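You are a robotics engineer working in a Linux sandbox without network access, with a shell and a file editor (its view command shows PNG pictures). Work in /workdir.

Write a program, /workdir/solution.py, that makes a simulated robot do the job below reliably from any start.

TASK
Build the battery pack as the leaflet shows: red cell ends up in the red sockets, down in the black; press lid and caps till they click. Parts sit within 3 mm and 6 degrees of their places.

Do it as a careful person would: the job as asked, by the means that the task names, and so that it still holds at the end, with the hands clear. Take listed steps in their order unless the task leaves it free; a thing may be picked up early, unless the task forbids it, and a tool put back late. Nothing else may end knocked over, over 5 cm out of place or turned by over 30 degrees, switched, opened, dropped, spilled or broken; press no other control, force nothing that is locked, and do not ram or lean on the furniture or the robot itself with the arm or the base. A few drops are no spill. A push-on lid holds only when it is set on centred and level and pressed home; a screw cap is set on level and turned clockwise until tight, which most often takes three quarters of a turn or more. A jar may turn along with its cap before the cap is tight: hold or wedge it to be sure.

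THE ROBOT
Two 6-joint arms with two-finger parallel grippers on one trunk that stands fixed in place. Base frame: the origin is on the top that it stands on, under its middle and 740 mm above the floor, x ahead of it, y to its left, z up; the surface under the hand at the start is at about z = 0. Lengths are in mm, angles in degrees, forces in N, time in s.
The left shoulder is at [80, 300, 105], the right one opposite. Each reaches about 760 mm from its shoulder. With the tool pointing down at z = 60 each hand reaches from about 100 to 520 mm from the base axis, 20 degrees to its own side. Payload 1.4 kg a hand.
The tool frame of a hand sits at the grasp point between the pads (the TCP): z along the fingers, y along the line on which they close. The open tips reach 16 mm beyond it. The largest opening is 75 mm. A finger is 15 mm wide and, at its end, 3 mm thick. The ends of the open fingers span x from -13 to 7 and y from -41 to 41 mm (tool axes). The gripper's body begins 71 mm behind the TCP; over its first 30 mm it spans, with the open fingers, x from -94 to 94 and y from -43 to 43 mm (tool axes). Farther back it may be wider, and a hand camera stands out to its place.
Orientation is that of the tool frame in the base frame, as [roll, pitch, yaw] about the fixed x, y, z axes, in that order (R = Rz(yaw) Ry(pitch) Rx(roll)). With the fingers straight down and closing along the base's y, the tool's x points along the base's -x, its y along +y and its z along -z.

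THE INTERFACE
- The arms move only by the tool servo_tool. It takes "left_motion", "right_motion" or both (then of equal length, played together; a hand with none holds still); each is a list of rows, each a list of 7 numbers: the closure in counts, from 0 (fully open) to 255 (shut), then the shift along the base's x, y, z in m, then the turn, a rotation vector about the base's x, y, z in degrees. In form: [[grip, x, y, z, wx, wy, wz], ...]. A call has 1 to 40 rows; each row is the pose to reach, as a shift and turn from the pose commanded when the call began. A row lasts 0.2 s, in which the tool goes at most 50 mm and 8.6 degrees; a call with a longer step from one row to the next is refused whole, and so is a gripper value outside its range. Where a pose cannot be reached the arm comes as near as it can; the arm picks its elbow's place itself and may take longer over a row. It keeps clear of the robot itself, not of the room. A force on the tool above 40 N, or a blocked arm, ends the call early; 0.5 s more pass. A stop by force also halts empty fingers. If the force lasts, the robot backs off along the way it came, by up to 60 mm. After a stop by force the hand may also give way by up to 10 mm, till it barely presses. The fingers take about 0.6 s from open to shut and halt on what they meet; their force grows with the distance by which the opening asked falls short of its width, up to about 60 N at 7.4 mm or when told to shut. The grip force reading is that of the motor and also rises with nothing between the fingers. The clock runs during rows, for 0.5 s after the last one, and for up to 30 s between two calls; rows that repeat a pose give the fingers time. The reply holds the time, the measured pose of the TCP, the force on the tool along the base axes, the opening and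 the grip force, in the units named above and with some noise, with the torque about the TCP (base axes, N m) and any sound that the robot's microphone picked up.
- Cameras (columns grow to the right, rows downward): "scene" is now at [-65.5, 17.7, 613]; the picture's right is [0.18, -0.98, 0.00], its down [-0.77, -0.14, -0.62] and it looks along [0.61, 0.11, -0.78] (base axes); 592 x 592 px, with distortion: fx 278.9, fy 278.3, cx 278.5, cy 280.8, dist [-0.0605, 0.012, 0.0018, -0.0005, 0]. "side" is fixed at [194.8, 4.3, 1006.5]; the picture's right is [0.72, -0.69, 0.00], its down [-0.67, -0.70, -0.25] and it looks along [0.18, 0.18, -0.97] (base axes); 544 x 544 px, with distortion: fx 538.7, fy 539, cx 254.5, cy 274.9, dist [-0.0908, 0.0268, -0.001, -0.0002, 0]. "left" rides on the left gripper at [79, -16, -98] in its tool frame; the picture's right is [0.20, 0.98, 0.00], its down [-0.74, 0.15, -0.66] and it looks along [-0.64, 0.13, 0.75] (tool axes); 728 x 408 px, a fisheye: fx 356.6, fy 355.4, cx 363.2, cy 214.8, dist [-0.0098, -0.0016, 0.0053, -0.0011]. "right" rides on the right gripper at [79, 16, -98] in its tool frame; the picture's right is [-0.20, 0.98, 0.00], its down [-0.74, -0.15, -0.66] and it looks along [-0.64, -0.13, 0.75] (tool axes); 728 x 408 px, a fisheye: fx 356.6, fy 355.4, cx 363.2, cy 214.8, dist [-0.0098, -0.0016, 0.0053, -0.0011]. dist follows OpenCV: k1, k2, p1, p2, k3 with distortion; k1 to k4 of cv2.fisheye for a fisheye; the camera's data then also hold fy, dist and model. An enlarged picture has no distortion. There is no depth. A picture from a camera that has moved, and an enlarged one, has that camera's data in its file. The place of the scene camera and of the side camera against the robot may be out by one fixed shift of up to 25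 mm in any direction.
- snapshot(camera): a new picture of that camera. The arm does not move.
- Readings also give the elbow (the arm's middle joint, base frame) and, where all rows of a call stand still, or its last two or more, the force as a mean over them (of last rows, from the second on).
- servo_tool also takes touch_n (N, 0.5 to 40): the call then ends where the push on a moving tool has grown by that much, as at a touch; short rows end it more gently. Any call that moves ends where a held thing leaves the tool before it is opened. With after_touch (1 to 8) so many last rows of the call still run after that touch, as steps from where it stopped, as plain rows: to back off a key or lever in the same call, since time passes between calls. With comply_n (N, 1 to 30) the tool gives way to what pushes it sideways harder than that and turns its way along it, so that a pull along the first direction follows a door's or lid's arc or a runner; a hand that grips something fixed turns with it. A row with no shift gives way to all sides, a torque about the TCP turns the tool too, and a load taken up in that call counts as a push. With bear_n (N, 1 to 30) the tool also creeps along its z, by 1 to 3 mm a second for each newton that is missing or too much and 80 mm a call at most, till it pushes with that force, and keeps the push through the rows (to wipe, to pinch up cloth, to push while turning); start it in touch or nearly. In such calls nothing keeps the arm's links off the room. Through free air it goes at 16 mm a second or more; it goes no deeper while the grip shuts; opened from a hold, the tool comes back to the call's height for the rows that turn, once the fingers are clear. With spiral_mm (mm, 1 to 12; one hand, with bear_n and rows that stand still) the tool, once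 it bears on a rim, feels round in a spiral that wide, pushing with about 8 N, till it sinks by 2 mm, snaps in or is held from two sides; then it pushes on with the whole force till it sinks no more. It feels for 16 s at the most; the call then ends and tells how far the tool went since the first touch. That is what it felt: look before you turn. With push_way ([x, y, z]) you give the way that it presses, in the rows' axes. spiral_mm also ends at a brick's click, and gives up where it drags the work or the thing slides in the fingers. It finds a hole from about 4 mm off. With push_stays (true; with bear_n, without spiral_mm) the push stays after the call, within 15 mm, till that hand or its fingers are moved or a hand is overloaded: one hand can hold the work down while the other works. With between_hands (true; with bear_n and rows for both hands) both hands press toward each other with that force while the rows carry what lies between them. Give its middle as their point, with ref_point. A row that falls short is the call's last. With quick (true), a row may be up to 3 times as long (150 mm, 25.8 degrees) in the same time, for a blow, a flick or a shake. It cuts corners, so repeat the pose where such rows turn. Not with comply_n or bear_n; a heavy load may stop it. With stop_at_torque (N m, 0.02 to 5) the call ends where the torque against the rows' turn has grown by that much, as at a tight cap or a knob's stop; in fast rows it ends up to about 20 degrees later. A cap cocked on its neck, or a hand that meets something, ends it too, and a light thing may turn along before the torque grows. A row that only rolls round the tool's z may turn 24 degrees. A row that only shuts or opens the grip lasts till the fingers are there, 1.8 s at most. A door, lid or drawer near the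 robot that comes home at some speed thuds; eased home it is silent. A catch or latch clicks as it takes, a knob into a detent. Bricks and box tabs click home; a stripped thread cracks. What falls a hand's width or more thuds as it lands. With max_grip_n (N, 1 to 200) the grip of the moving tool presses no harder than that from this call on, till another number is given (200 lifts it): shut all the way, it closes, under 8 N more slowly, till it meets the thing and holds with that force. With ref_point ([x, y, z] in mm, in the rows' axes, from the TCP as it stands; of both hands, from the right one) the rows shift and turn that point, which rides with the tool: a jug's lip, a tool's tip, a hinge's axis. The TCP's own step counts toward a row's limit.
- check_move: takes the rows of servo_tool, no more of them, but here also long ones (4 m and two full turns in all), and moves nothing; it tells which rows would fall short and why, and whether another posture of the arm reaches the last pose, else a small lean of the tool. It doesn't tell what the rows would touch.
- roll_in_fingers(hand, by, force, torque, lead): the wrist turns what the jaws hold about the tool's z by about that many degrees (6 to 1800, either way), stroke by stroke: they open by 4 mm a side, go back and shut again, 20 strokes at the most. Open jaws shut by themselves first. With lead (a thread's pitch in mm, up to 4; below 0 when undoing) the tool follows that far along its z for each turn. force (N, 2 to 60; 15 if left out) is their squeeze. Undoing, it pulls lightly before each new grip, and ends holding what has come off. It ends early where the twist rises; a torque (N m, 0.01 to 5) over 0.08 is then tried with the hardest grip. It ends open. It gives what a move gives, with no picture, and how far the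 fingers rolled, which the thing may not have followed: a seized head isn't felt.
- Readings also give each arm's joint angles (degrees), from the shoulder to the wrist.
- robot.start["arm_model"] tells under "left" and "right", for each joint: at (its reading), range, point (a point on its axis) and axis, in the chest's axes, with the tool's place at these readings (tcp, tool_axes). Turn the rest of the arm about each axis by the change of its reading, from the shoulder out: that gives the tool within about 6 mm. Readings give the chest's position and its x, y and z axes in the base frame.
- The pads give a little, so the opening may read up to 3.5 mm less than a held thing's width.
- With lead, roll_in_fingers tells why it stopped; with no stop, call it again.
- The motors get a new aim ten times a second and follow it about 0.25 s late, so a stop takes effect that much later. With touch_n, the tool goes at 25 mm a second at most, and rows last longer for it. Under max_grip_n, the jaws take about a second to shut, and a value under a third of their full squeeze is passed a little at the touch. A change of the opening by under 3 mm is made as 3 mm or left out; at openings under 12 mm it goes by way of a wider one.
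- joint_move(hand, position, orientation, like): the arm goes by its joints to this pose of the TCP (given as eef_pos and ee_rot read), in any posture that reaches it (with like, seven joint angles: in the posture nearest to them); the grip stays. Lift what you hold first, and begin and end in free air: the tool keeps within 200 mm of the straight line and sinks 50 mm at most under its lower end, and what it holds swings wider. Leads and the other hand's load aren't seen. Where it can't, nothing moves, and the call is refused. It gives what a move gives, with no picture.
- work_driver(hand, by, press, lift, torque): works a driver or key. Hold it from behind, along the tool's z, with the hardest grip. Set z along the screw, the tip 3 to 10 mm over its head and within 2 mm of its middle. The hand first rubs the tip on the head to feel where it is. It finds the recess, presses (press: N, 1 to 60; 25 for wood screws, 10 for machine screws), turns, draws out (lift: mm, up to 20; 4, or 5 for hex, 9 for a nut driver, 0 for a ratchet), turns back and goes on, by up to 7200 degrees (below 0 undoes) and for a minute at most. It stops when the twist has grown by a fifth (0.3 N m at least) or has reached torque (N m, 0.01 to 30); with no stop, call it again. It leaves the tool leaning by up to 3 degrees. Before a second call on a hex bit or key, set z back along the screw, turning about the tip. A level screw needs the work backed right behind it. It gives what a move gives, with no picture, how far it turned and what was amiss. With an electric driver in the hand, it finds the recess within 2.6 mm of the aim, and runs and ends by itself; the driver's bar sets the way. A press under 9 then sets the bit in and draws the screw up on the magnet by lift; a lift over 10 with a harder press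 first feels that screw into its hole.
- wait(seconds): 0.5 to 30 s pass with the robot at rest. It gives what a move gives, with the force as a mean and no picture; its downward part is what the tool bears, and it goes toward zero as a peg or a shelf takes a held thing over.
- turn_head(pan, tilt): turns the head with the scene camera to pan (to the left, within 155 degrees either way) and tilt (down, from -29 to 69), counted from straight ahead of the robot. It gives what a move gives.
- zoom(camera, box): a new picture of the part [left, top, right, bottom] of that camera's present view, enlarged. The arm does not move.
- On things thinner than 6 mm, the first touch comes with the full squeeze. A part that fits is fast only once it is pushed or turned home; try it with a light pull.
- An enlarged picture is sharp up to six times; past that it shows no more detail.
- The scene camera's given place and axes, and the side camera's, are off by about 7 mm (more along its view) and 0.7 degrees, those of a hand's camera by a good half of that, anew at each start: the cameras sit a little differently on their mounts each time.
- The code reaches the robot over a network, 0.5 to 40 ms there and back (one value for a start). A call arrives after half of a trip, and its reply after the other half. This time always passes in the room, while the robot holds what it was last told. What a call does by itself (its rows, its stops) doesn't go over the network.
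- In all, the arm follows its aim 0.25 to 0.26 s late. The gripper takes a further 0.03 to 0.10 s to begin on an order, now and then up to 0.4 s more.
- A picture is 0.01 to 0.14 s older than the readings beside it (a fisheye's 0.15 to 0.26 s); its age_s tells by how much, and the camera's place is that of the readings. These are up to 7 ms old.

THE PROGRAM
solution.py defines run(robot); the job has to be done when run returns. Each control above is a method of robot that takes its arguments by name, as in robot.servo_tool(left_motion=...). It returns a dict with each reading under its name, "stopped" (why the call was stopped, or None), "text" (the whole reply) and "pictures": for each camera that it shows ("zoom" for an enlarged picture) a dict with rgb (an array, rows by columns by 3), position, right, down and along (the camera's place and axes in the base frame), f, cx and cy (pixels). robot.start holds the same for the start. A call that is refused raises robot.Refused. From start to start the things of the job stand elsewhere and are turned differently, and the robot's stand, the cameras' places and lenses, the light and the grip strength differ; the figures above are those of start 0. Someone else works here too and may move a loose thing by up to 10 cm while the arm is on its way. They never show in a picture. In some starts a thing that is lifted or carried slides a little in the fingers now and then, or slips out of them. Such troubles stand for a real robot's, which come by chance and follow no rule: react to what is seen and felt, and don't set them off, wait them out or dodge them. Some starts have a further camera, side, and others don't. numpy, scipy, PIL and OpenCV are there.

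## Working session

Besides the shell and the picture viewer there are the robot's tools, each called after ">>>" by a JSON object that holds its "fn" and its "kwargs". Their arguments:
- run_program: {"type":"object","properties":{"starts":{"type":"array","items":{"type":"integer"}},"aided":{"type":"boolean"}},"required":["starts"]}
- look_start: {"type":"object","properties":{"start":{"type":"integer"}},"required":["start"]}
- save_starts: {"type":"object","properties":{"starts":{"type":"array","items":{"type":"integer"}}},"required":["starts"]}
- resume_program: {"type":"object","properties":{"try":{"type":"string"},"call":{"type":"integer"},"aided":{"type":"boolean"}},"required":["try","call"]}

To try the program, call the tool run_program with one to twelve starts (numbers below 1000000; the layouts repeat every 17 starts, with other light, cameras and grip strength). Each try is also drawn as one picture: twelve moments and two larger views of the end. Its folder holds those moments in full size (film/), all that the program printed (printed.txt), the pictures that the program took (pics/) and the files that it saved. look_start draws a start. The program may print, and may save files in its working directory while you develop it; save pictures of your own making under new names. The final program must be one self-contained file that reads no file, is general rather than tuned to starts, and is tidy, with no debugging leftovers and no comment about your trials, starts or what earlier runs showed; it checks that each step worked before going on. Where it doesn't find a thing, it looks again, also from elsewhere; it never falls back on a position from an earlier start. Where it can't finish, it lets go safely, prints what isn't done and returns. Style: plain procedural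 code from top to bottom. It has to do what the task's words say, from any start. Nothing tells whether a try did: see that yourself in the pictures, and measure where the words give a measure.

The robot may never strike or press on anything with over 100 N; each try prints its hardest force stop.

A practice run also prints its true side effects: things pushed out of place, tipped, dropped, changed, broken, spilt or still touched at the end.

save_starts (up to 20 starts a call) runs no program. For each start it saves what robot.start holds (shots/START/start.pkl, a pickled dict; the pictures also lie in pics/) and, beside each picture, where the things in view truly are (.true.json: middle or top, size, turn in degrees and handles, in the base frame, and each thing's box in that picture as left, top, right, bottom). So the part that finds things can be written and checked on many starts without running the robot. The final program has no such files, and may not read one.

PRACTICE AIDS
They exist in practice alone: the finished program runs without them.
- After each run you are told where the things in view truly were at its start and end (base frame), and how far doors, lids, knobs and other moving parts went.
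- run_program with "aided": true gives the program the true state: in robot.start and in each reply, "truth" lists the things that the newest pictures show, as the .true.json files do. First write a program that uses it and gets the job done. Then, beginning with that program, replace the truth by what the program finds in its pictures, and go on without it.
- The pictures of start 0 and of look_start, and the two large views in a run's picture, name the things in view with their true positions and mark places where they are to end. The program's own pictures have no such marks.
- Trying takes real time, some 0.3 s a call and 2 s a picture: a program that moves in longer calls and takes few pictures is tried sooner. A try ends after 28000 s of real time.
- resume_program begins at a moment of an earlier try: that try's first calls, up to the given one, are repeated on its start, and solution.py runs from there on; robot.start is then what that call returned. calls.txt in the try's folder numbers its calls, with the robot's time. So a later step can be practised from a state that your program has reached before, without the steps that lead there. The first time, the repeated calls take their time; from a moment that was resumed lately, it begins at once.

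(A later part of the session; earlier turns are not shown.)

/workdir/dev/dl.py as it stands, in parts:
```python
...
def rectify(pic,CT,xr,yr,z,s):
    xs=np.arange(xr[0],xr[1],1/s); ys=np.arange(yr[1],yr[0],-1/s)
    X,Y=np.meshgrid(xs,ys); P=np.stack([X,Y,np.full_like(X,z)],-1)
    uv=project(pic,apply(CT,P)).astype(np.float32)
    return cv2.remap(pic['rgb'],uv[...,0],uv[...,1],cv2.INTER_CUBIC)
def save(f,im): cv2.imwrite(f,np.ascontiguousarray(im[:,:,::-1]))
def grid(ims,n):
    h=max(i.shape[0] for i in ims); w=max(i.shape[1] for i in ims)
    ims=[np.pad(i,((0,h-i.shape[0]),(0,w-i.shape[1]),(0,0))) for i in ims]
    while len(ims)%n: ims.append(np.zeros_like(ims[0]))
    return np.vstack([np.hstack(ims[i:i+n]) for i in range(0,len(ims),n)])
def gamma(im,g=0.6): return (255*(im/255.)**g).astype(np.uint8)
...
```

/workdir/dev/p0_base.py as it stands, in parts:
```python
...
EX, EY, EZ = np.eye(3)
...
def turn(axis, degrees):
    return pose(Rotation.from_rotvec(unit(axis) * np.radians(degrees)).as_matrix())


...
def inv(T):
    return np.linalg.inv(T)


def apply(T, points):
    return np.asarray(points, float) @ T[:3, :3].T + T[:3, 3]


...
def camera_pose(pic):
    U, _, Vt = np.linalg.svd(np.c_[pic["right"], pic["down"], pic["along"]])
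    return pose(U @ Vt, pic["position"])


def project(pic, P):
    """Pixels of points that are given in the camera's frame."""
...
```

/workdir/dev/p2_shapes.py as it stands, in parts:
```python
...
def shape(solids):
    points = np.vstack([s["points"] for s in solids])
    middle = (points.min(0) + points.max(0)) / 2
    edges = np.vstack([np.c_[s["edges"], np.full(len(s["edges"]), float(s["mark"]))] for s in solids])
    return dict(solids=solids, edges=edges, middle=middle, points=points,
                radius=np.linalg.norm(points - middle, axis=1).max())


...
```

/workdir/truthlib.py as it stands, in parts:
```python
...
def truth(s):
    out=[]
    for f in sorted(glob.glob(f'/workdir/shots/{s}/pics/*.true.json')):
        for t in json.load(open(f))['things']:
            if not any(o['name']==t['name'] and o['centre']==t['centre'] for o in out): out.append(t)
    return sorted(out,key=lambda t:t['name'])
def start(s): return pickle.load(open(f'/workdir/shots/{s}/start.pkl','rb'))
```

```bash
cd /workdir; cat dev/dl.py truthlib.py dev/t6.py dev/t7.py; cat solution.py
```

```text
# development helpers
import json,glob,pickle,sys,os
sys.path.insert(0,'/workdir/dev'); sys.path.insert(0,'/workdir')
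from p0_base import *
for _f in sorted(glob.glob("/workdir/dev/p[1-9]_*.py")): exec(compile(open(_f).read(),_f,"exec"))
from truthlib import truth,start
np.set_printoptions(precision=2,suppress=True,linewidth=170)
def loadpic(f):
    f=f.replace('.png','').replace('.json','')
    p=json.load(open(f+'.json')); p={k:(np.array(v) if isinstance(v,list) else v) for k,v in p.items()}
    p['rgb']=cv2.imread(f+'.png')[:,:,::-1].copy(); return p
def rectify(pic,CT,xr,yr,z,s):
    xs=np.arange(xr[0],xr[1],1/s); ys=np.arange(yr[1],yr[0],-1/s)
    X,Y=np.meshgrid(xs,ys); P=np.stack([X,Y,np.full_like(X,z)],-1)
    uv=project(pic,apply(CT,P)).astype(np.float32)
    return cv2.remap(pic['rgb'],uv[...,0],uv[...,1],cv2.INTER_CUBIC)
def save(f,im): cv2.imwrite(f,np.ascontiguousarray(im[:,:,::-1]))
def grid(ims,n):
    h=max(i.shape[0] for i in ims); w=max(i.shape[1] for i in ims)
    ims=[np.pad(i,((0,h-i.shape[0]),(0,w-i.shape[1]),(0,0))) for i in ims]
    while len(ims)%n: ims.append(np.zeros_like(ims[0]))
    return np.vstack([np.hstack(ims[i:i+n]) for i in range(0,len(ims),n)])
def gamma(im,g=0.6): return (255*(im/255.)**g).astype(np.uint8)
def tool(az,tilt,roll,p):
    # tool pointing down, leaned by tilt toward azimuth az, rolled
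    return shift(*p)@turn(EZ,az)@turn(EY,180-tilt)@turn(EZ,roll)
def rows_to(A,B,grip,n=None,step=25,rs=6,hold=0):
    d,a=gap(A,B); n=n or max(1,int(np.ceil(max(d/step,a/rs))))
    out=[]
    for i in range(1,n+1):
        T=blend(A,B,i/n); out.append([grip,*((T[:3,3]-A[:3,3])/1000),*rotvec(T[:3,:3]@A[:3,:3].T)])
    return [[float(v) for v in r] for r in out+[out[-1]]*hold]

def overlay(pic,C,scene,movers,res=None,s=1,im=None):
    if im is None:
        im=gamma(pic['rgb']); im=cv2.resize(im,None,fx=s,fy=s,interpolation=cv2.INTER_CUBIC) if s!=1 else im.copy()
    if res is None:
        e=visible_edges(pic,C,scene,movers,2000)
        if e is None: return im
        px=e['px']; col=[(0,255,255)]*len(px)
    else:
        px=project(pic,apply(inv(C)@res['move'],res['edges']['P0'])) if 'P0' in res['edges'] else res['edges']['px']
        col=[(0,255,0) if f>0.3 else (255,0,255) for f in res['found']]
    for u,c in zip(px,col):
        x,y=np.round((u+0.5)*s-0.5).astype(int); im[max(y,0):y+1+(s>1),max(x,0):x+1+(s>1)]=c
    return im
from scipy.spatial import cKDTree
def shapefit(build,par,views,free,iters=4,cov=np.diag([3,3,3,2,2,2.])**2,reach=(5,4,3,2.5,2.5,2.5),sig=3.0):
    """views: dicts with pic, C, T, others (list), arg (passed to build)"""
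    par=dict(par); p0=dict(par)
    for it in range(iters):
        cache={}
        Hs=np.eye(len(free))/sig**2; g=np.array([p0[k]-par[k] for k in free])/sig**2; sh=[];rms=[]
        for v in views:
            a=v.get('arg')
            if a not in cache:
                S=build(par,a); D=[]
                for k in free:
                    S2=build({**par,k:par[k]+0.02},a)
                    key=lambda e:np.c_[e[:,:3],np.abs(e[:,3:6]),e[:,6:9]+e[:,9:12]]
                    j=cKDTree(key(S2['edges'])).query(key(S['edges']))[1]
                    d=(S2['edges'][j,:3]-S['edges'][:,:3]); d-=S['edges'][:,3:6]*np.sum(d*S['edges'][:,3:6],1)[:,None]
                    d[np.linalg.norm(d,axis=1)>0.1]=0
                    D.append(d/0.02)
                cache[a]=(S,np.stack(D,-1),cKDTree(S['edges'][:,:3]))
            S,D,tree=cache[a]; pic,C=v['pic'],v['C']; cv=v.get('cov',cov)
            v.setdefault('T0',v['T'])
            r=fit(pic,C,[(S,v['T'])]+v.get('others',[]),[0],v['T'],cv,search=it==0)
            if r is None: continue
            v['T']=T=r['move']@v['T']; v['res']=r
            e=visible_edges(pic,C,[(S,T)]+v.get('others',[]),[0],900)
            if e is None or r['share']<0.3: continue
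            off,tr,unk=find_edges(pic,e,e['px'],reach[it])
            J=pixel_slopes(pic,C,T,e['P']); A=np.einsum('ni,nij->nj',e['n'],J)
            B=np.einsum('nj,njk->nk',A[:,:3],D[tree.query(apply(inv(T),e['P']))[1]])
            w=tr*np.where(unk,0.4,1)/(1+(off/(0.6*reach[it]))**2)**2*0.5
            K=np.linalg.inv(cv); AA=A.T@(A*w[:,None])+K; AB=A.T@(B*w[:,None]); ga=A.T@(w*off)-K@untwist(inv(v['T0'])@T)
            Hs+=B.T@(B*w[:,None])-AB.T@np.linalg.solve(AA,AB); g+=B.T@(w*off)-AB.T@np.linalg.solve(AA,ga)
            sh.append(r['share']); rms.append(np.sqrt(np.sum(w*off**2)/w.sum()))
        d=np.linalg.solve(Hs,g)
        for k,x in zip(free,d): par[k]+=x
        print(it,len(sh),'share',np.round(np.mean(sh),3),'rms',np.round(np.mean(rms),3))
    print({k:f'{par[k]:.2f}±{s:.2f}' for k,s in zip(free,np.sqrt(np.diag(np.linalg.inv(Hs))))})
    return par
def bench(s):
    cs=[t for t in truth(s%17) if t['name']=='pack cell' and t['tilt']==180]
    c=np.mean([t['centre'] for t in cs],0); return flat(c[0],c[1],cs[0]['yaw']+90)
import json,glob,pickle
def truth(s):
    out=[]
    for f in sorted(glob.glob(f'/workdir/shots/{s}/pics/*.true.json')):
        for t in json.load(open(f))['things']:
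            if not any(o['name']==t['name'] and o['centre']==t['centre'] for o in out): out.append(t)
    return sorted(out,key=lambda t:t['name'])
def start(s): return pickle.load(open(f'/workdir/shots/{s}/start.pkl','rb'))
from dl import *
def build(p,w):
    s=[]
    for side in (-1,1):
        def ring(z,xa,yi,yo,xb): return [[x,side*(w/2+y),z] for x in (xa,xb) for y in (yi,yo)]
        inner=lambda z:p['y0']+p['toe']*(p['zt']-z)/60
        xb=lambda z:p['xb']+p['xs']*(p['zt']-z)/60
        xa=lambda z:p['xa']-p['sl']*(p['zt']-z)/50
        a=ring(p['zt'],p['xa'],p['y0'],p['t0'],p['xb']); b=ring(p['zk'],xa(p['zk']),inner(p['zk']),p['tk'],xb(p['zk']))
        c=ring(p['zb'],xa(p['zb']),inner(p['zb']),p['tb'],xb(p['zb'])); d=ring(-71,-95,inner(-71),p['tb'],xb(-71))
        s+=[solid('grip',a+b),solid('grip',b+c),solid('grip',c+d)]
    s.append(prism('any',oblong(-44,0,104,2*max(w/2+27,45)),-95,-64))
    return shape(s)
par=dict(zt=16,xa=-6,xb=6.5,xs=0,sl=45.5,y0=-0.2,toe=3.2,t0=3,zk=-10,tk=7.4,zb=-54,tb=25.7)
views=[]
def add(p,T,w):
    C=camera_pose(p); develop(p,C,[(build(par,w),T)]); views.append(dict(pic=p,C=C,T=T,arg=w,cov=np.diag([3,3,3,.45,.45,.45])**2))
for s in range(17):
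    d=start(s)
    for h in HANDS: add(d['pictures'][h],pose_of(h,d),75)
for run,h in (('006','left'),('007','right')):
    for e in pickle.load(open(glob.glob(f'../runs/{run}*/log.pkl')[0],'rb')):
        if 5<e["r"][h+"_grip_width"]<70: add(e['hand'],pose_of(h,e['r']),round(e['r'][h+'_grip_width'],1))
par=shapefit(build,par,views,[k for k in par if k not in ("zt","xb","xs")],4)
D=np.array([untwist(inv(v['T0'])@v['T']) for v in views]); print(D[:34:2].mean(0),D[:34:2].std(0),D[1:34:2].mean(0),D[1:34:2].std(0)); print(D[34:],[v['arg'] for v in views[34:]])
save('/tmp/a.png',grid([overlay(v['pic'],v['C'],[(build(par,v['arg']),v['T'])],[0],s=1.5)[150:,100:950] for v in (views[0],views[3],views[-1],views[-3])],2))
from dl import *
from scipy.optimize import least_squares
cal=pickle.load(open('/tmp/cal.pkl','rb')); log=pickle.load(open('../runs/005_start1/log.pkl','rb'))
H=flat(372,58,-30)
def torques(h,q):
    F=links(h,q); P=F[:,:3,3]; T=F[3]
    pts=[(P[0]+P[1])/2,(P[1]+P[2])/2,P[2],apply(T,[-44,0,-130])]; m=[1.2,1.0,0.4,0.9]
    W=apply(T,-TCP_AT)
    ax=[EZ,F[0,:3,1],F[0,:3,1],F[0,:3,1],F[2,:3,0],T[:3,2]]; at=[FOOT[h],P[0],P[1],P[2],W,W]
    first=[0,0,1,3,3,3]
    return np.array([sum(np.cross(pts[k]-at[j],-EZ*9.81*m[k])@ax[j] for k in range(first[j],4))/1000 for j in range(6)])
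for h in HANDS:
  D=[c for c in cal if c['h']==h and c['share']>0.6]
  M0=inv(forward(h,D[0]['q']))@D[0]['C']
  Ms=np.array([untwist(inv(M0)@inv(forward(h,c['q']))@c['C']) for c in D]); print(h,len(D),'mount scatter',Ms.std(0))
  for c in D:
      c['tau']=torques(h,c['q']); i=c['i']; prev=joints_of(h,log[i-1]['r']) if i%30 else c['q']
      Tp=blend(log[i-1]['cmd'] if i%30 else log[i]['cmd'],log[i]['cmd'],0.85)
      c['dir']=np.tanh((backward(h,log[i]['cmd'])[0]-backward(h,Tp)[0])/0.5)
  for c in D:
      i=c['i']; b=np.zeros(6); prev=None
      for k in range(max(i//30*30+1,i-2),i+1):
          for t in np.linspace(0,1,30):
              qq=backward(h,blend(log[k-1]['cmd'],log[k]['cmd'],t))[0]
              if prev is not None: b=np.clip(b+(qq-prev)/0.15,-1,1)
              prev=qq
      c['dir']=b
      F=links(h,c['q']); T=F[3]; W=apply(T,-TCP_AT); P=F[:,:3,3]
      ax=[EZ,F[0,:3,1],F[0,:3,1],F[0,:3,1],F[2,:3,0],T[:3,2]]; at=[FOOT[h],P[0],P[1],P[2],W,W]
      r=log[i]['r']; c['ext']=np.array([(np.cross(T[:3,3]-at[j],r[h+'_mean force'])/1000+r[h+'_ft_torque'])@ax[j] for j in range(6)])
  for name,use in [('base+lash',[0,1,2,3,4]),('base+ext',[0,1,2,3,5]),('lash+ext',[0,1,2,4,5]),('base+lash+ext',[0,1,2,3,4,5])]:#('mount',[0]),('mount+off',[0,1]),('+sag',[0,1,2]),('+sag+base',[0,1,2,3]),('+sag+lash',[0,1,2,4]),('+sag+gain',[0,1,2,5]),('+sag+link',[0,1,2,6])]:
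    sig=[np.array([3,3,3,.4,.4,.4]),np.full(6,3.),np.full(6,1.),np.array([3,3,3,.5,.5,.5]),np.full(6,1.),np.full(6,2.),np.full(6,3.)]
    def res(x,raw=False):
        X=np.zeros((7,6)); X[use]=x[:-3].reshape(-1,6); Hh=H@flat(*x[-3:]); out=[]
        for c in D:
            q=c['q']+X[1]+X[2]*c['tau']+X[4]*c['dir']+X[5]*c['ext']
            T=forward(h,q); F=links(h,q)
            T[:3,3]+=X[6,0]*F[0,:3,2]+X[6,1]*F[1,:3,2]+X[6,2]*F[2,:3,2]+X[6,3]*F[1,:3,1]
            Cp=shift(*FOOT[h])@twist(X[3])@shift(*-FOOT[h])@T@twist(X[0])@inv(forward(h,c['q']))@c['C']
            d=untwist(inv(Hh)@Cp@inv(c['C'])@c['Hn'])
            out.append(d if raw else np.linalg.cholesky(np.linalg.inv(np.linalg.inv(c['info'])+np.diag([.2,.2,.2,.05,.05,.05])**2)).T@d)
        if raw: return np.array(out)
        return np.r_[np.concatenate(out),x[:-3]/np.concatenate([sig[k] for k in use]),x[-3:]/0.3]
    r=least_squares(res,np.zeros(6*len(use)+3),max_nfev=6)
    print(name,round(2*r.cost/len(D)/6,2),res(r.x,True).std(0),'|',*[v for v in r.x[:-3].reshape(-1,6)] if len(use)>2 else '')
    if name=='base+lash+ext': print(np.c_[res(r.x,True),[c['dir'][0] for c in D],[c['ext'][0] for c in D],[c['q'][5] for c in D]][:12])
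import sys; sys.path.insert(0,'/workdir/dev')
from dl import *
def run(robot):
    h='right'; f=open('log.txt','w')
    cmd=pose_of(h,robot.start); last=[robot.start]
    def rep(tag,r):
        T=pose_of(h,r); L=pose_of(h,last[0]); last[0]=r
        extra={k:v for k,v in r.items() if k not in robot.start and 'mean' not in k and 'allow' not in k}
        print(tag,'t',r['clock'],'d',T[:3,3]-L[:3,3],'rot',rotvec(T@inv(L)),'z',T[2,3],'F',r.get(h+'_mean force',r[h+'_ft_force']),r['stopped'],extra,file=f)
    def step(d,n=1,hold=0,g=255,**kw):
        rows=[[g,*(np.array(d)*min(i,n)/n/1000),0,0,0] for i in range(1,n+1+hold)]
        r=robot.servo_tool(right_motion=[[float(x) for x in row] for row in rows],**kw); rep(f'{d} {n} {hold} {kw}',r); return r
    T=tool(0,20,0,[430,-250,60])
    rep('go',robot.servo_tool(right_motion=rows_to(cmd,T,255,hold=2)))
    for d in ([0,0,0],[1,0,0],[1,0,0],[-1,0,0],[-1,0,0],[0,1,0],[0,1,0],[0,-1,0],[0,-1,0],[0,0,1],[0,0,-1],[0,0,-1],[0.5,0,0],[0,0.5,0]): step(d,1,2)
    rep('wait',robot.wait(seconds=2))
    step([0,0,-20],5,0); step([0,0,0],1,2)
    step([0,0,-40],10,0,touch_n=6); step([0,0,0],1,2)
    for i in range(4): step([0,0,-2],1,2)
    rep('wait',robot.wait(seconds=3))
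    step([0,0,20],3,2)
    step([0,0,0],1,15,bear_n=10); step([0,0,0],1,2); step([0,0,0],1,10,bear_n=25); step([0,0,0],1,2)
    step([0,0,20],3,2)
    step([0,0,0],1,15,bear_n=10,push_way=[0,0,-1]); step([0,0,20],3,2)
    step([0,0,0],1,5,bear_n=12,push_way=[0,0,-1],spiral_mm=3);  step([0,0,20],3,2)
    step([0,0,-50],20,2);  step([0,0,0],1,2)
```

View /workdir/start0/pics/000_scene.png

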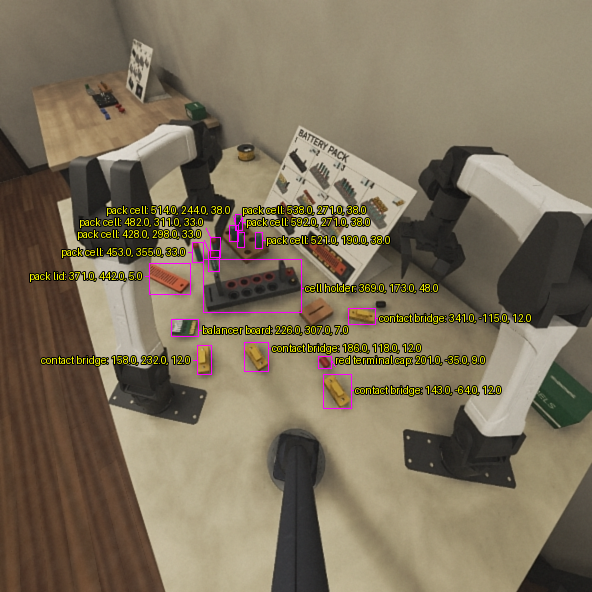

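```bash
cd /workdir; ls pics runs/*/ | head -120; python -c "
from truthlib import *
for t in truth(0): print(t)
"; cat start0/pics/000_scene.json
```

```text
pics:

runs/002_start0/:
calls.txt
film
film.png
pics
printed.txt
solution.py

runs/003_start0/:
calls.txt
film
film.png
leaf.png
parts.png
parts2.png
pics
printed.txt
solution.py

runs/004_start1/:
calls.txt
film
film.png
pics
printed.txt
solution.py

runs/005_start1/:
calls.txt
film
film.png
log.pkl
pics
printed.txt
solution.py

runs/006_start18/:
calls.txt
film
film.png
log.pkl
pics
printed.txt
solution.py

runs/007_start12/:
calls.txt
film
film.png
log.pkl
pics
printed.txt
solution.py

runs/008_start1/:
calls.txt
film
film.png
log.txt
pics
printed.txt
solution.py
{'name': 'balancer board', 'centre': [226.0, 307.0, 7.0], 'size': [14.0, 44.0, 56.0], 'yaw': 99.0, 'tilt': 90, 'foot_top_z': [0.0, 14.0], 'box': [388, -185, 527, -105]}
{'name': 'cell holder', 'centre': [369.0, 173.0, 48.0], 'size': [248.0, 72.0, 96.0], 'yaw': 117.0, 'tilt': 0, 'foot_top_z': [0.0, 96.0], 'box': [9, -98, 386, 150]}
{'name': 'contact bridge', 'centre': [341.0, -115.0, 12.0], 'size': [26.0, 62.0, 23.0], 'yaw': -4.0, 'tilt': 0, 'foot_top_z': [0.0, 23.0]}
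{'name': 'contact bridge', 'centre': [158.0, 232.0, 12.0], 'size': [26.0, 62.0, 23.0], 'yaw': 112.0, 'tilt': 0, 'foot_top_z': [0.0, 23.0]}
{'name': 'contact bridge', 'centre': [186.0, 118.0, 12.0], 'size': [26.0, 62.0, 23.0], 'yaw': -44.0, 'tilt': 0, 'foot_top_z': [0.0, 23.0]}
{'name': 'contact bridge', 'centre': [143.0, -64.0, 12.0], 'size': [26.0, 62.0, 23.0], 'yaw': 130.0, 'tilt': 0, 'foot_top_z': [0.0, 23.0]}
{'name': 'pack cell', 'centre': [728.0, 426.0, 33.0], 'size': [18.0, 18.0, 65.0], 'yaw': -130.0, 'tilt': 0, 'foot_top_z': [0.0, 65.0], 'box': [393, 342, 410, 369]}
{'name': 'pack cell', 'centre': [453.0, 355.0, 33.0], 'size': [18.0, 18.0, 65.0], 'yaw': 53.0, 'tilt': 0, 'foot_top_z': [0.0, 65.0], 'box': [404, 158, 444, 234]}
{'name': 'pack cell', 'centre': [428.0, 298.0, 33.0], 'size': [18.0, 18.0, 65.0], 'yaw': -42.0, 'tilt': 0, 'foot_top_z': [0.0, 65.0], 'box': [335, 114, 368, 189]}
{'name': 'pack cell', 'centre': [482.0, 311.0, 33.0], 'size': [18.0, 18.0, 65.0], 'yaw': 83.0, 'tilt': 0, 'foot_top_z': [0.0, 65.0], 'box': [341, 185, 368, 254]}
{'name': 'pack cell', 'centre': [592.0, 271.0, 38.0], 'size': [18.0, 18.0, 65.0], 'yaw': -131.0, 'tilt': 180, 'foot_top_z': [5.0, 70.0], 'box': [271, 296, 298, 333]}
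{'name': 'pack cell', 'centre': [538.0, 271.0, 38.0], 'size': [18.0, 18.0, 65.0], 'yaw': -131.0, 'tilt': 180, 'foot_top_z': [5.0, 70.0], 'box': [273, 238, 304, 300]}
{'name': 'pack cell', 'centre': [514.0, 244.0, 38.0], 'size': [18.0, 18.0, 65.0], 'yaw': -131.0, 'tilt': 180, 'foot_top_z': [5.0, 70.0], 'box': [255, 213, 275, 275]}
{'name': 'pack cell', 'centre': [521.0, 190.0, 38.0], 'size': [18.0, 18.0, 65.0], 'yaw': -131.0, 'tilt': 180, 'foot_top_z': [5.0, 70.0], 'box': [170, 207, 212, 259]}
{'name': 'pack lid', 'centre': [371.0, 442.0, 5.0], 'size': [186.0, 40.0, 10.0], 'yaw': 72.0, 'tilt': 0, 'foot_top_z': [0.0, 10.0], 'box': [445, 7, 630, 181]}
{'name': 'red terminal cap', 'centre': [201.0, -35.0, 9.0], 'size': [18.0, 18.0, 22.0], 'yaw': -48.0, 'tilt': 89, 'foot_top_z': [0.0, 18.0]}
{"position": [-65.5, 17.7, 613.0], "right": [0.184, -0.9829, 0.0], "down": [-0.7702, -0.1442, -0.6213], "along": [0.6106, 0.1143, -0.7836], "f": 278.9, "cx": 278.5, "cy": 280.8, "fy": 278.3, "dist": [-0.0605, 0.012, 0.0018, -0.0005, 0], "model": "radial", "age_s": 0.027}
```

```bash
cd /workdir/dev; cat > /tmp/a.py <<'E'
import sys; sys.path.insert(0,'/workdir/dev')
from dl import *
ims=[]
for s in range(17):
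    d=start(s); p=d['pictures']['side']; C=camera_pose(p)
    im=gamma(rectify(p,inv(C)@turn(EZ,-90),(-650,650),(-100,900),0,0.38),0.8)
    cv2.putText(im,str(s),(5,25),0,0.9,(255,0,0),2); ims.append(im)
save('/tmp/a.png',grid(ims[:9],3)); save('/tmp/b.png',grid(ims[9:],3))
E
python /tmp/a.py
```

```text
(no output)
```

View /tmp/a.png

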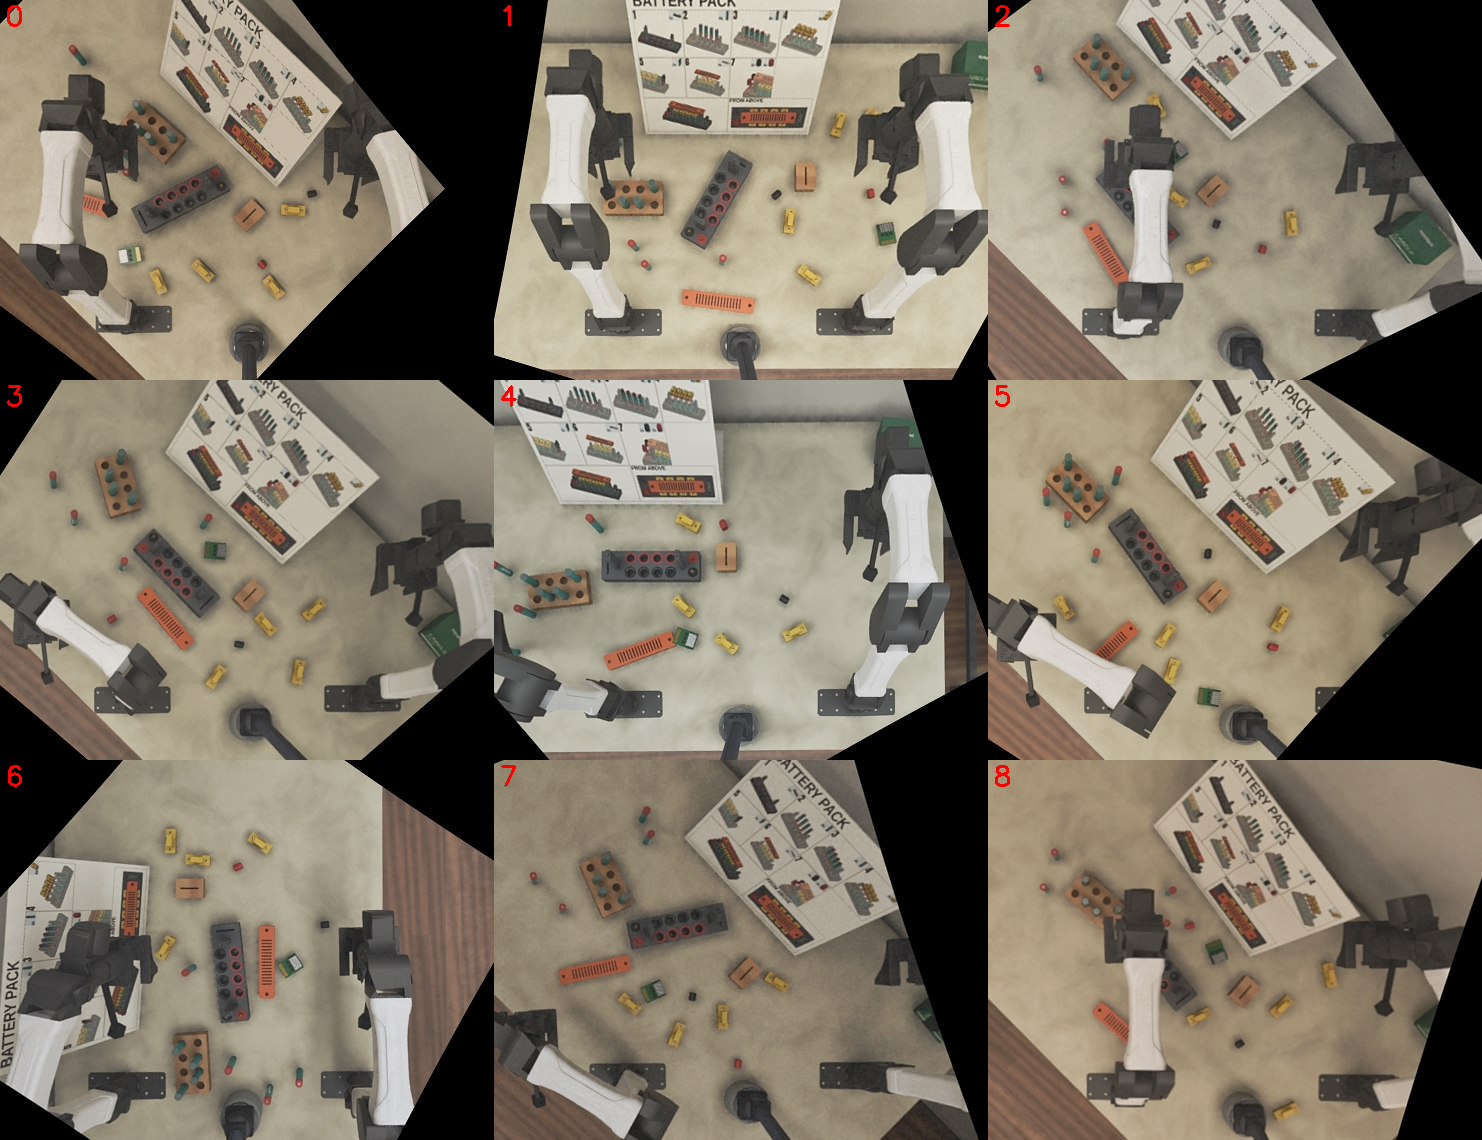

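View /tmp/b.png

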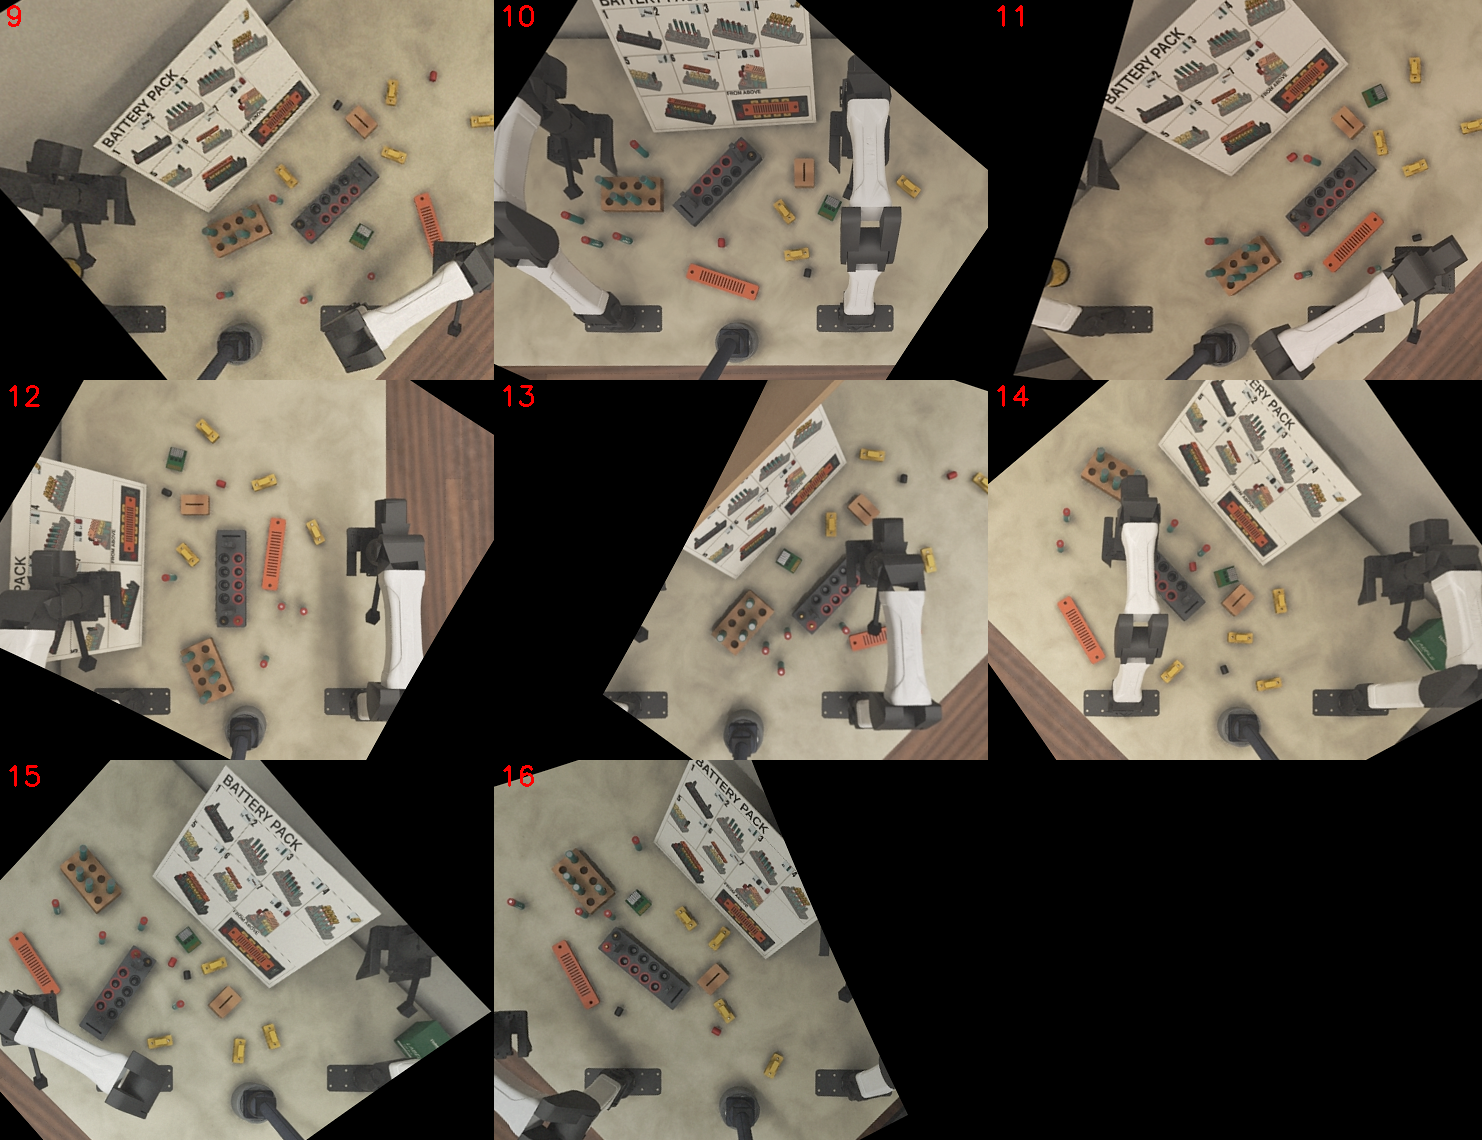

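```bash
cd /workdir; python -c "
from truthlib import *
for s in range(17):
    d=start(s); print(s,d['head pan, tilt'],d['pictures']['scene']['f'],d['pictures']['scene']['rgb'].shape,d['left_joint angles'],d['right_joint angles'])
print(d.keys())
"
cat > solution.py <<'E'
import sys; sys.path.insert(0,'/workdir/dev')
from dl import *
def run(robot):
    out=dict(start=robot.start,tiles=[],near=[],truth=[])
    def note(r):
        for t in r.get('truth',[]):
            if not any(o['name']==t['name'] and o['centre']==t['centre'] for o in out['truth']): out['truth'].append(t)
    note(robot.start)
    r=robot.turn_head(pan=0,tilt=55); out['head']=r
    r=robot.snapshot(camera='scene'); note(r); pic=out['wide']=r['pictures']['scene']
    h,w=pic['rgb'].shape[:2]; n=w//3
    for j in (70,70+n-10):
        for i in range(3):
            r=robot.zoom(camera='scene',box=[i*n,j,i*n+n,j+n]); note(r); out['tiles'].append(r['pictures']['zoom'])
    C=camera_pose(pic); seen=set()
    for t in list(out['truth']):
        if t['name'] in seen and t['name'] not in ('pack cell','contact bridge'): continue
        seen.add(t['name'])
        u=project(pic,apply(inv(C),t['centre'])); m=49 if t['name']!='cell holder' else 75
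        u=np.clip(u,m,w-m-1)
        r=robot.zoom(camera='scene',box=[int(u[0]-m),int(u[1]-m),int(u[0]+m),int(u[1]+m)]); note(r); out['near'].append(r['pictures']['zoom'])
    pickle.dump(out,open('log.pkl','wb'))
    print(sorted(set(t['name'] for t in out['truth'])))
E
```

```text
0 [10.6, 51.6] 278.9 (592, 592, 3) [0.2, 24.8, 0.0, 73.3, 81.8, 89.8, 0.4] [12.1, 24.5, 0.0, 73.3, 81.9, 89.8, 12.0]
1 [-1.2, 55.4] 286.6 (592, 592, 3) [0.2, 24.9, 0.0, 72.7, 82.3, 89.8, 0.3] [0.2, 24.9, 0.0, 72.9, 82.4, 89.8, 0.3]
2 [8.4, 53.7] 258.0 (592, 592, 3) [0.2, 25.0, 0.0, 72.6, 82.7, 89.9, 0.4] [12.1, 24.5, 0.0, 73.3, 82.1, 89.8, 12.0]
3 [16.8, 59.5] 275.9 (592, 592, 3) [-53.0, 2.5, 0.0, 100.7, 76.6, 90.4, -52.9] [0.3, 4.1, 0.0, 99.1, 76.8, 89.8, 0.4]
4 [25.0, 53.7] 292.1 (592, 592, 3) [-59.0, 1.2, 0.0, 101.6, 76.9, 90.5, -58.9] [0.2, 24.9, 0.0, 72.7, 82.5, 89.8, 0.3]
5 [12.4, 60.5] 286.5 (592, 592, 3) [-59.0, 1.2, 0.0, 103.6, 75.1, 90.4, -58.9] [12.2, 24.6, 0.0, 73.2, 82.4, 89.8, 11.9]
6 [1.3, 55.5] 317.5 (592, 592, 3) [12.2, 24.6, 0.0, 72.9, 82.7, 89.9, 12.0] [0.2, 24.9, 0.0, 72.8, 82.3, 89.9, 0.3]
7 [22.8, 58.3] 348.7 (592, 592, 3) [-59.0, 1.1, 0.0, 101.0, 77.4, 90.4, -58.8] [0.3, 4.1, 0.0, 99.0, 76.9, 89.9, 0.5]
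8 [8.6, 62.5] 301.6 (592, 592, 3) [0.3, 25.0, 0.0, 72.2, 82.7, 89.8, 0.3] [12.1, 24.6, 0.0, 73.2, 82.1, 89.9, 12.0]
9 [-24.2, 54.6] 295.1 (592, 592, 3) [11.4, 3.9, 0.0, 97.5, 78.7, 89.9, 11.3] [-59.0, 1.2, 0.0, 102.1, 76.4, 90.6, -58.9]
10 [-1.1, 63.1] 268.9 (592, 592, 3) [0.2, 24.8, 0.0, 74.6, 80.4, 89.9, 0.4] [0.3, 25.0, 0.0, 72.7, 82.4, 89.8, 0.3]
11 [-26.4, 50.4] 317.8 (592, 592, 3) [12.1, 24.6, 0.0, 73.0, 82.1, 89.8, 12.0] [-59.0, 1.2, 0.0, 102.1, 76.6, 90.6, -58.9]
12 [3.5, 53.4] 313.6 (592, 592, 3) [0.3, 4.3, 0.0, 95.2, 80.8, 89.9, 0.4] [0.2, 24.9, 0.0, 72.6, 82.6, 89.9, 0.3]
13 [-20.4, 50.4] 323.9 (592, 592, 3) [12.1, 24.5, 0.0, 73.0, 82.7, 89.8, 12.0] [0.2, 24.8, 0.0, 72.8, 82.2, 89.9, 0.4]
14 [15.4, 53.4] 300.3 (592, 592, 3) [0.3, 24.6, 0.0, 76.5, 78.5, 89.9, 0.3] [0.3, 4.1, 0.0, 99.1, 76.8, 89.9, 0.4]
15 [22.3, 57.6] 284.1 (592, 592, 3) [-59.0, 1.2, 0.0, 101.4, 77.1, 90.6, -58.9] [11.4, 3.8, 0.0, 99.4, 76.8, 89.8, 11.1]
16 [14.8, 61.0] 325.6 (592, 592, 3) [-59.0, 1.2, 0.0, 101.9, 76.7, 90.4, -58.9] [12.2, 24.6, 0.0, 73.2, 82.3, 89.8, 11.9]
dict_keys(['stopped', 'text', 'clock', 'left_eef_pos', 'left_ee_rot', 'left_ft_force', 'left_ft_torque', 'left_grip_width', 'left_grip_force', 'left_joint angles', 'left_elbow', 'right_eef_pos', 'right_ee_rot', 'right_ft_force', 'right_ft_torque', 'right_grip_width', 'right_grip_force', 'right_joint angles', 'right_elbow', 'chest position', 'chest axes', 'head pan, tilt', 'pictures', 'arm_model'])
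```

>>> {"fn": "run_program", "kwargs": {"starts": [0,1], "aided": true}}

```text
start 0: the program ran to its end; ended at 2 s after 24 calls; force stops 0; side effects: none; picture: runs/009_start0/film.png
truly, at the start (base frame, mm): cell holder middle [369.0, 173.0, 48.0], turned 117.0 degrees; pack cell middle [728.0, 426.0, 33.0], turned -130.0 degrees; pack cell middle [453.0, 355.0, 33.0], turned 53.0 degrees; pack cell middle [428.0, 298.0, 33.0], turned -42.0 degrees; pack cell middle [482.0, 311.0, 33.0], turned 83.0 degrees; pack cell middle [592.0, 271.0, 38.0], turned -131.0 degrees; pack cell middle [538.0, 271.0, 38.0], turned -131.0 degrees; pack cell middle [514.0, 244.0, 38.0], turned -131.0 degrees; pack cell middle [521.0, 190.0, 38.0], turned -131.0 degrees; contact bridge middle [341.0, -115.0, 12.0], turned -4.0 degrees; contact bridge middle [158.0, 232.0, 12.0], turned 112.0 degrees; contact bridge middle [186.0, 118.0, 12.0], turned -44.0 degrees; contact bridge middle [143.0, -64.0, 12.0], turned 130.0 degrees; balancer board middle [226.0, 307.0, 7.0], turned 99.0 degrees; pack lid middle [371.0, 442.0, 5.0], turned 72.0 degrees; red terminal cap middle [201.0, -35.0, 9.0], turned -48.0 degrees
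truly, at the end (base frame, mm): cell holder middle [369.0, 173.0, 48.0], turned 117.0 degrees; pack cell middle [728.0, 426.0, 33.0], turned -130.0 degrees; pack cell middle [453.0, 355.0, 33.0], turned 53.0 degrees; pack cell middle [428.0, 298.0, 33.0], turned -42.0 degrees; pack cell middle [482.0, 311.0, 33.0], turned 83.0 degrees; pack cell middle [592.0, 271.0, 38.0], turned -131.0 degrees; pack cell middle [538.0, 271.0, 38.0], turned -131.0 degrees; pack cell middle [514.0, 244.0, 38.0], turned -131.0 degrees; pack cell middle [521.0, 190.0, 38.0], turned -131.0 degrees; contact bridge middle [341.0, -115.0, 12.0], turned -4.0 degrees; contact bridge middle [158.0, 232.0, 12.0], turned 112.0 degrees; contact bridge middle [186.0, 118.0, 12.0], turned -44.0 degrees; contact bridge middle [143.0, -64.0, 12.0], turned 130.0 degrees; balancer board middle [226.0, 307.0, 7.0], turned 99.0 degrees; pack lid middle [371.0, 442.0, 5.0], turned 72.0 degrees; red terminal cap middle [201.0, -35.0, 9.0], turned -48.0 degrees
['balancer board', 'cell holder', 'contact bridge', 'pack cell', 'pack lid', 'red terminal cap']

start 1: the program ran to its end; ended at 2 s after 24 calls; force stops 0; side effects: none; picture: runs/009_start1/film.png
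truly, at the start (base frame, mm): cell holder middle [372.0, 58.0, 48.0], turned -30.0 degrees; pack cell middle [216.0, 44.0, 33.0], turned -14.0 degrees; pack cell middle [524.0, 312.0, 33.0], turned 179.0 degrees; pack cell middle [253.0, 267.0, 33.0], turned 33.0 degrees; pack cell middle [202.0, 235.0, 33.0], turned 160.0 degrees; pack cell middle [398.0, 324.0, 38.0], turned -90.0 degrees; pack cell middle [358.0, 288.0, 38.0], turned -90.0 degrees; pack cell middle [358.0, 252.0, 38.0], turned -90.0 degrees; pack cell middle [398.0, 216.0, 38.0], turned -90.0 degrees; contact bridge middle [320.0, -130.0, 12.0], turned 83.0 degrees; contact bridge middle [569.0, -258.0, 12.0], turned 72.0 degrees; contact bridge middle [180.0, -180.0, 12.0], turned 143.0 degrees; contact bridge middle [586.0, -357.0, 12.0], turned 148.0 degrees; balancer board middle [287.0, -381.0, 7.0], turned 10.0 degrees; pack lid middle [113.0, 54.0, 5.0], turned -97.0 degrees; red terminal cap middle [391.0, -340.0, 9.0], turned 97.0 degrees
truly, at the end (base frame, mm): cell holder middle [372.0, 58.0, 48.0], turned -30.0 degrees; pack cell middle [216.0, 44.0, 33.0], turned -14.0 degrees; pack cell middle [524.0, 312.0, 33.0], turned 179.0 degrees; pack cell middle [253.0, 267.0, 33.0], turned 33.0 degrees; pack cell middle [202.0, 235.0, 33.0], turned 160.0 degrees; pack cell middle [398.0, 324.0, 38.0], turned -90.0 degrees; pack cell middle [358.0, 288.0, 38.0], turned -90.0 degrees; pack cell middle [358.0, 252.0, 38.0], turned -90.0 degrees; pack cell middle [398.0, 216.0, 38.0], turned -90.0 degrees; contact bridge middle [320.0, -130.0, 12.0], turned 83.0 degrees; contact bridge middle [569.0, -258.0, 12.0], turned 72.0 degrees; contact bridge middle [180.0, -180.0, 12.0],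 turned 143.0 degrees; contact bridge middle [586.0, -357.0, 12.0], turned 148.0 degrees; balancer board middle [287.0, -381.0, 7.0], turned 10.0 degrees; pack lid middle [113.0, 54.0, 5.0], turned -97.0 degrees; red terminal cap middle [391.0, -340.0, 9.0], turned 97.0 degrees
['balancer board', 'cell holder', 'contact bridge', 'pack cell', 'pack lid', 'red terminal cap']
```

```bash
cd /workdir; sed -i "s/    r=robot.turn_head(pan=0,tilt=55); out\['head'\]=r/    pass/; s/    print(sorted.*//" solution.py; sed -i "s/for j in (70,70+n-10):/for j in (50,50+n-10):/" solution.py; cat solution.py | head -12
```

```text
import sys; sys.path.insert(0,'/workdir/dev')
from dl import *
def run(robot):
    out=dict(start=robot.start,tiles=[],near=[],truth=[])
    def note(r):
        for t in r.get('truth',[]):
            if not any(o['name']==t['name'] and o['centre']==t['centre'] for o in out['truth']): out['truth'].append(t)
    note(robot.start)
    pass
    r=robot.snapshot(camera='scene'); note(r); pic=out['wide']=r['pictures']['scene']
    h,w=pic['rgb'].shape[:2]; n=w//3
    for j in (50,50+n-10):
```

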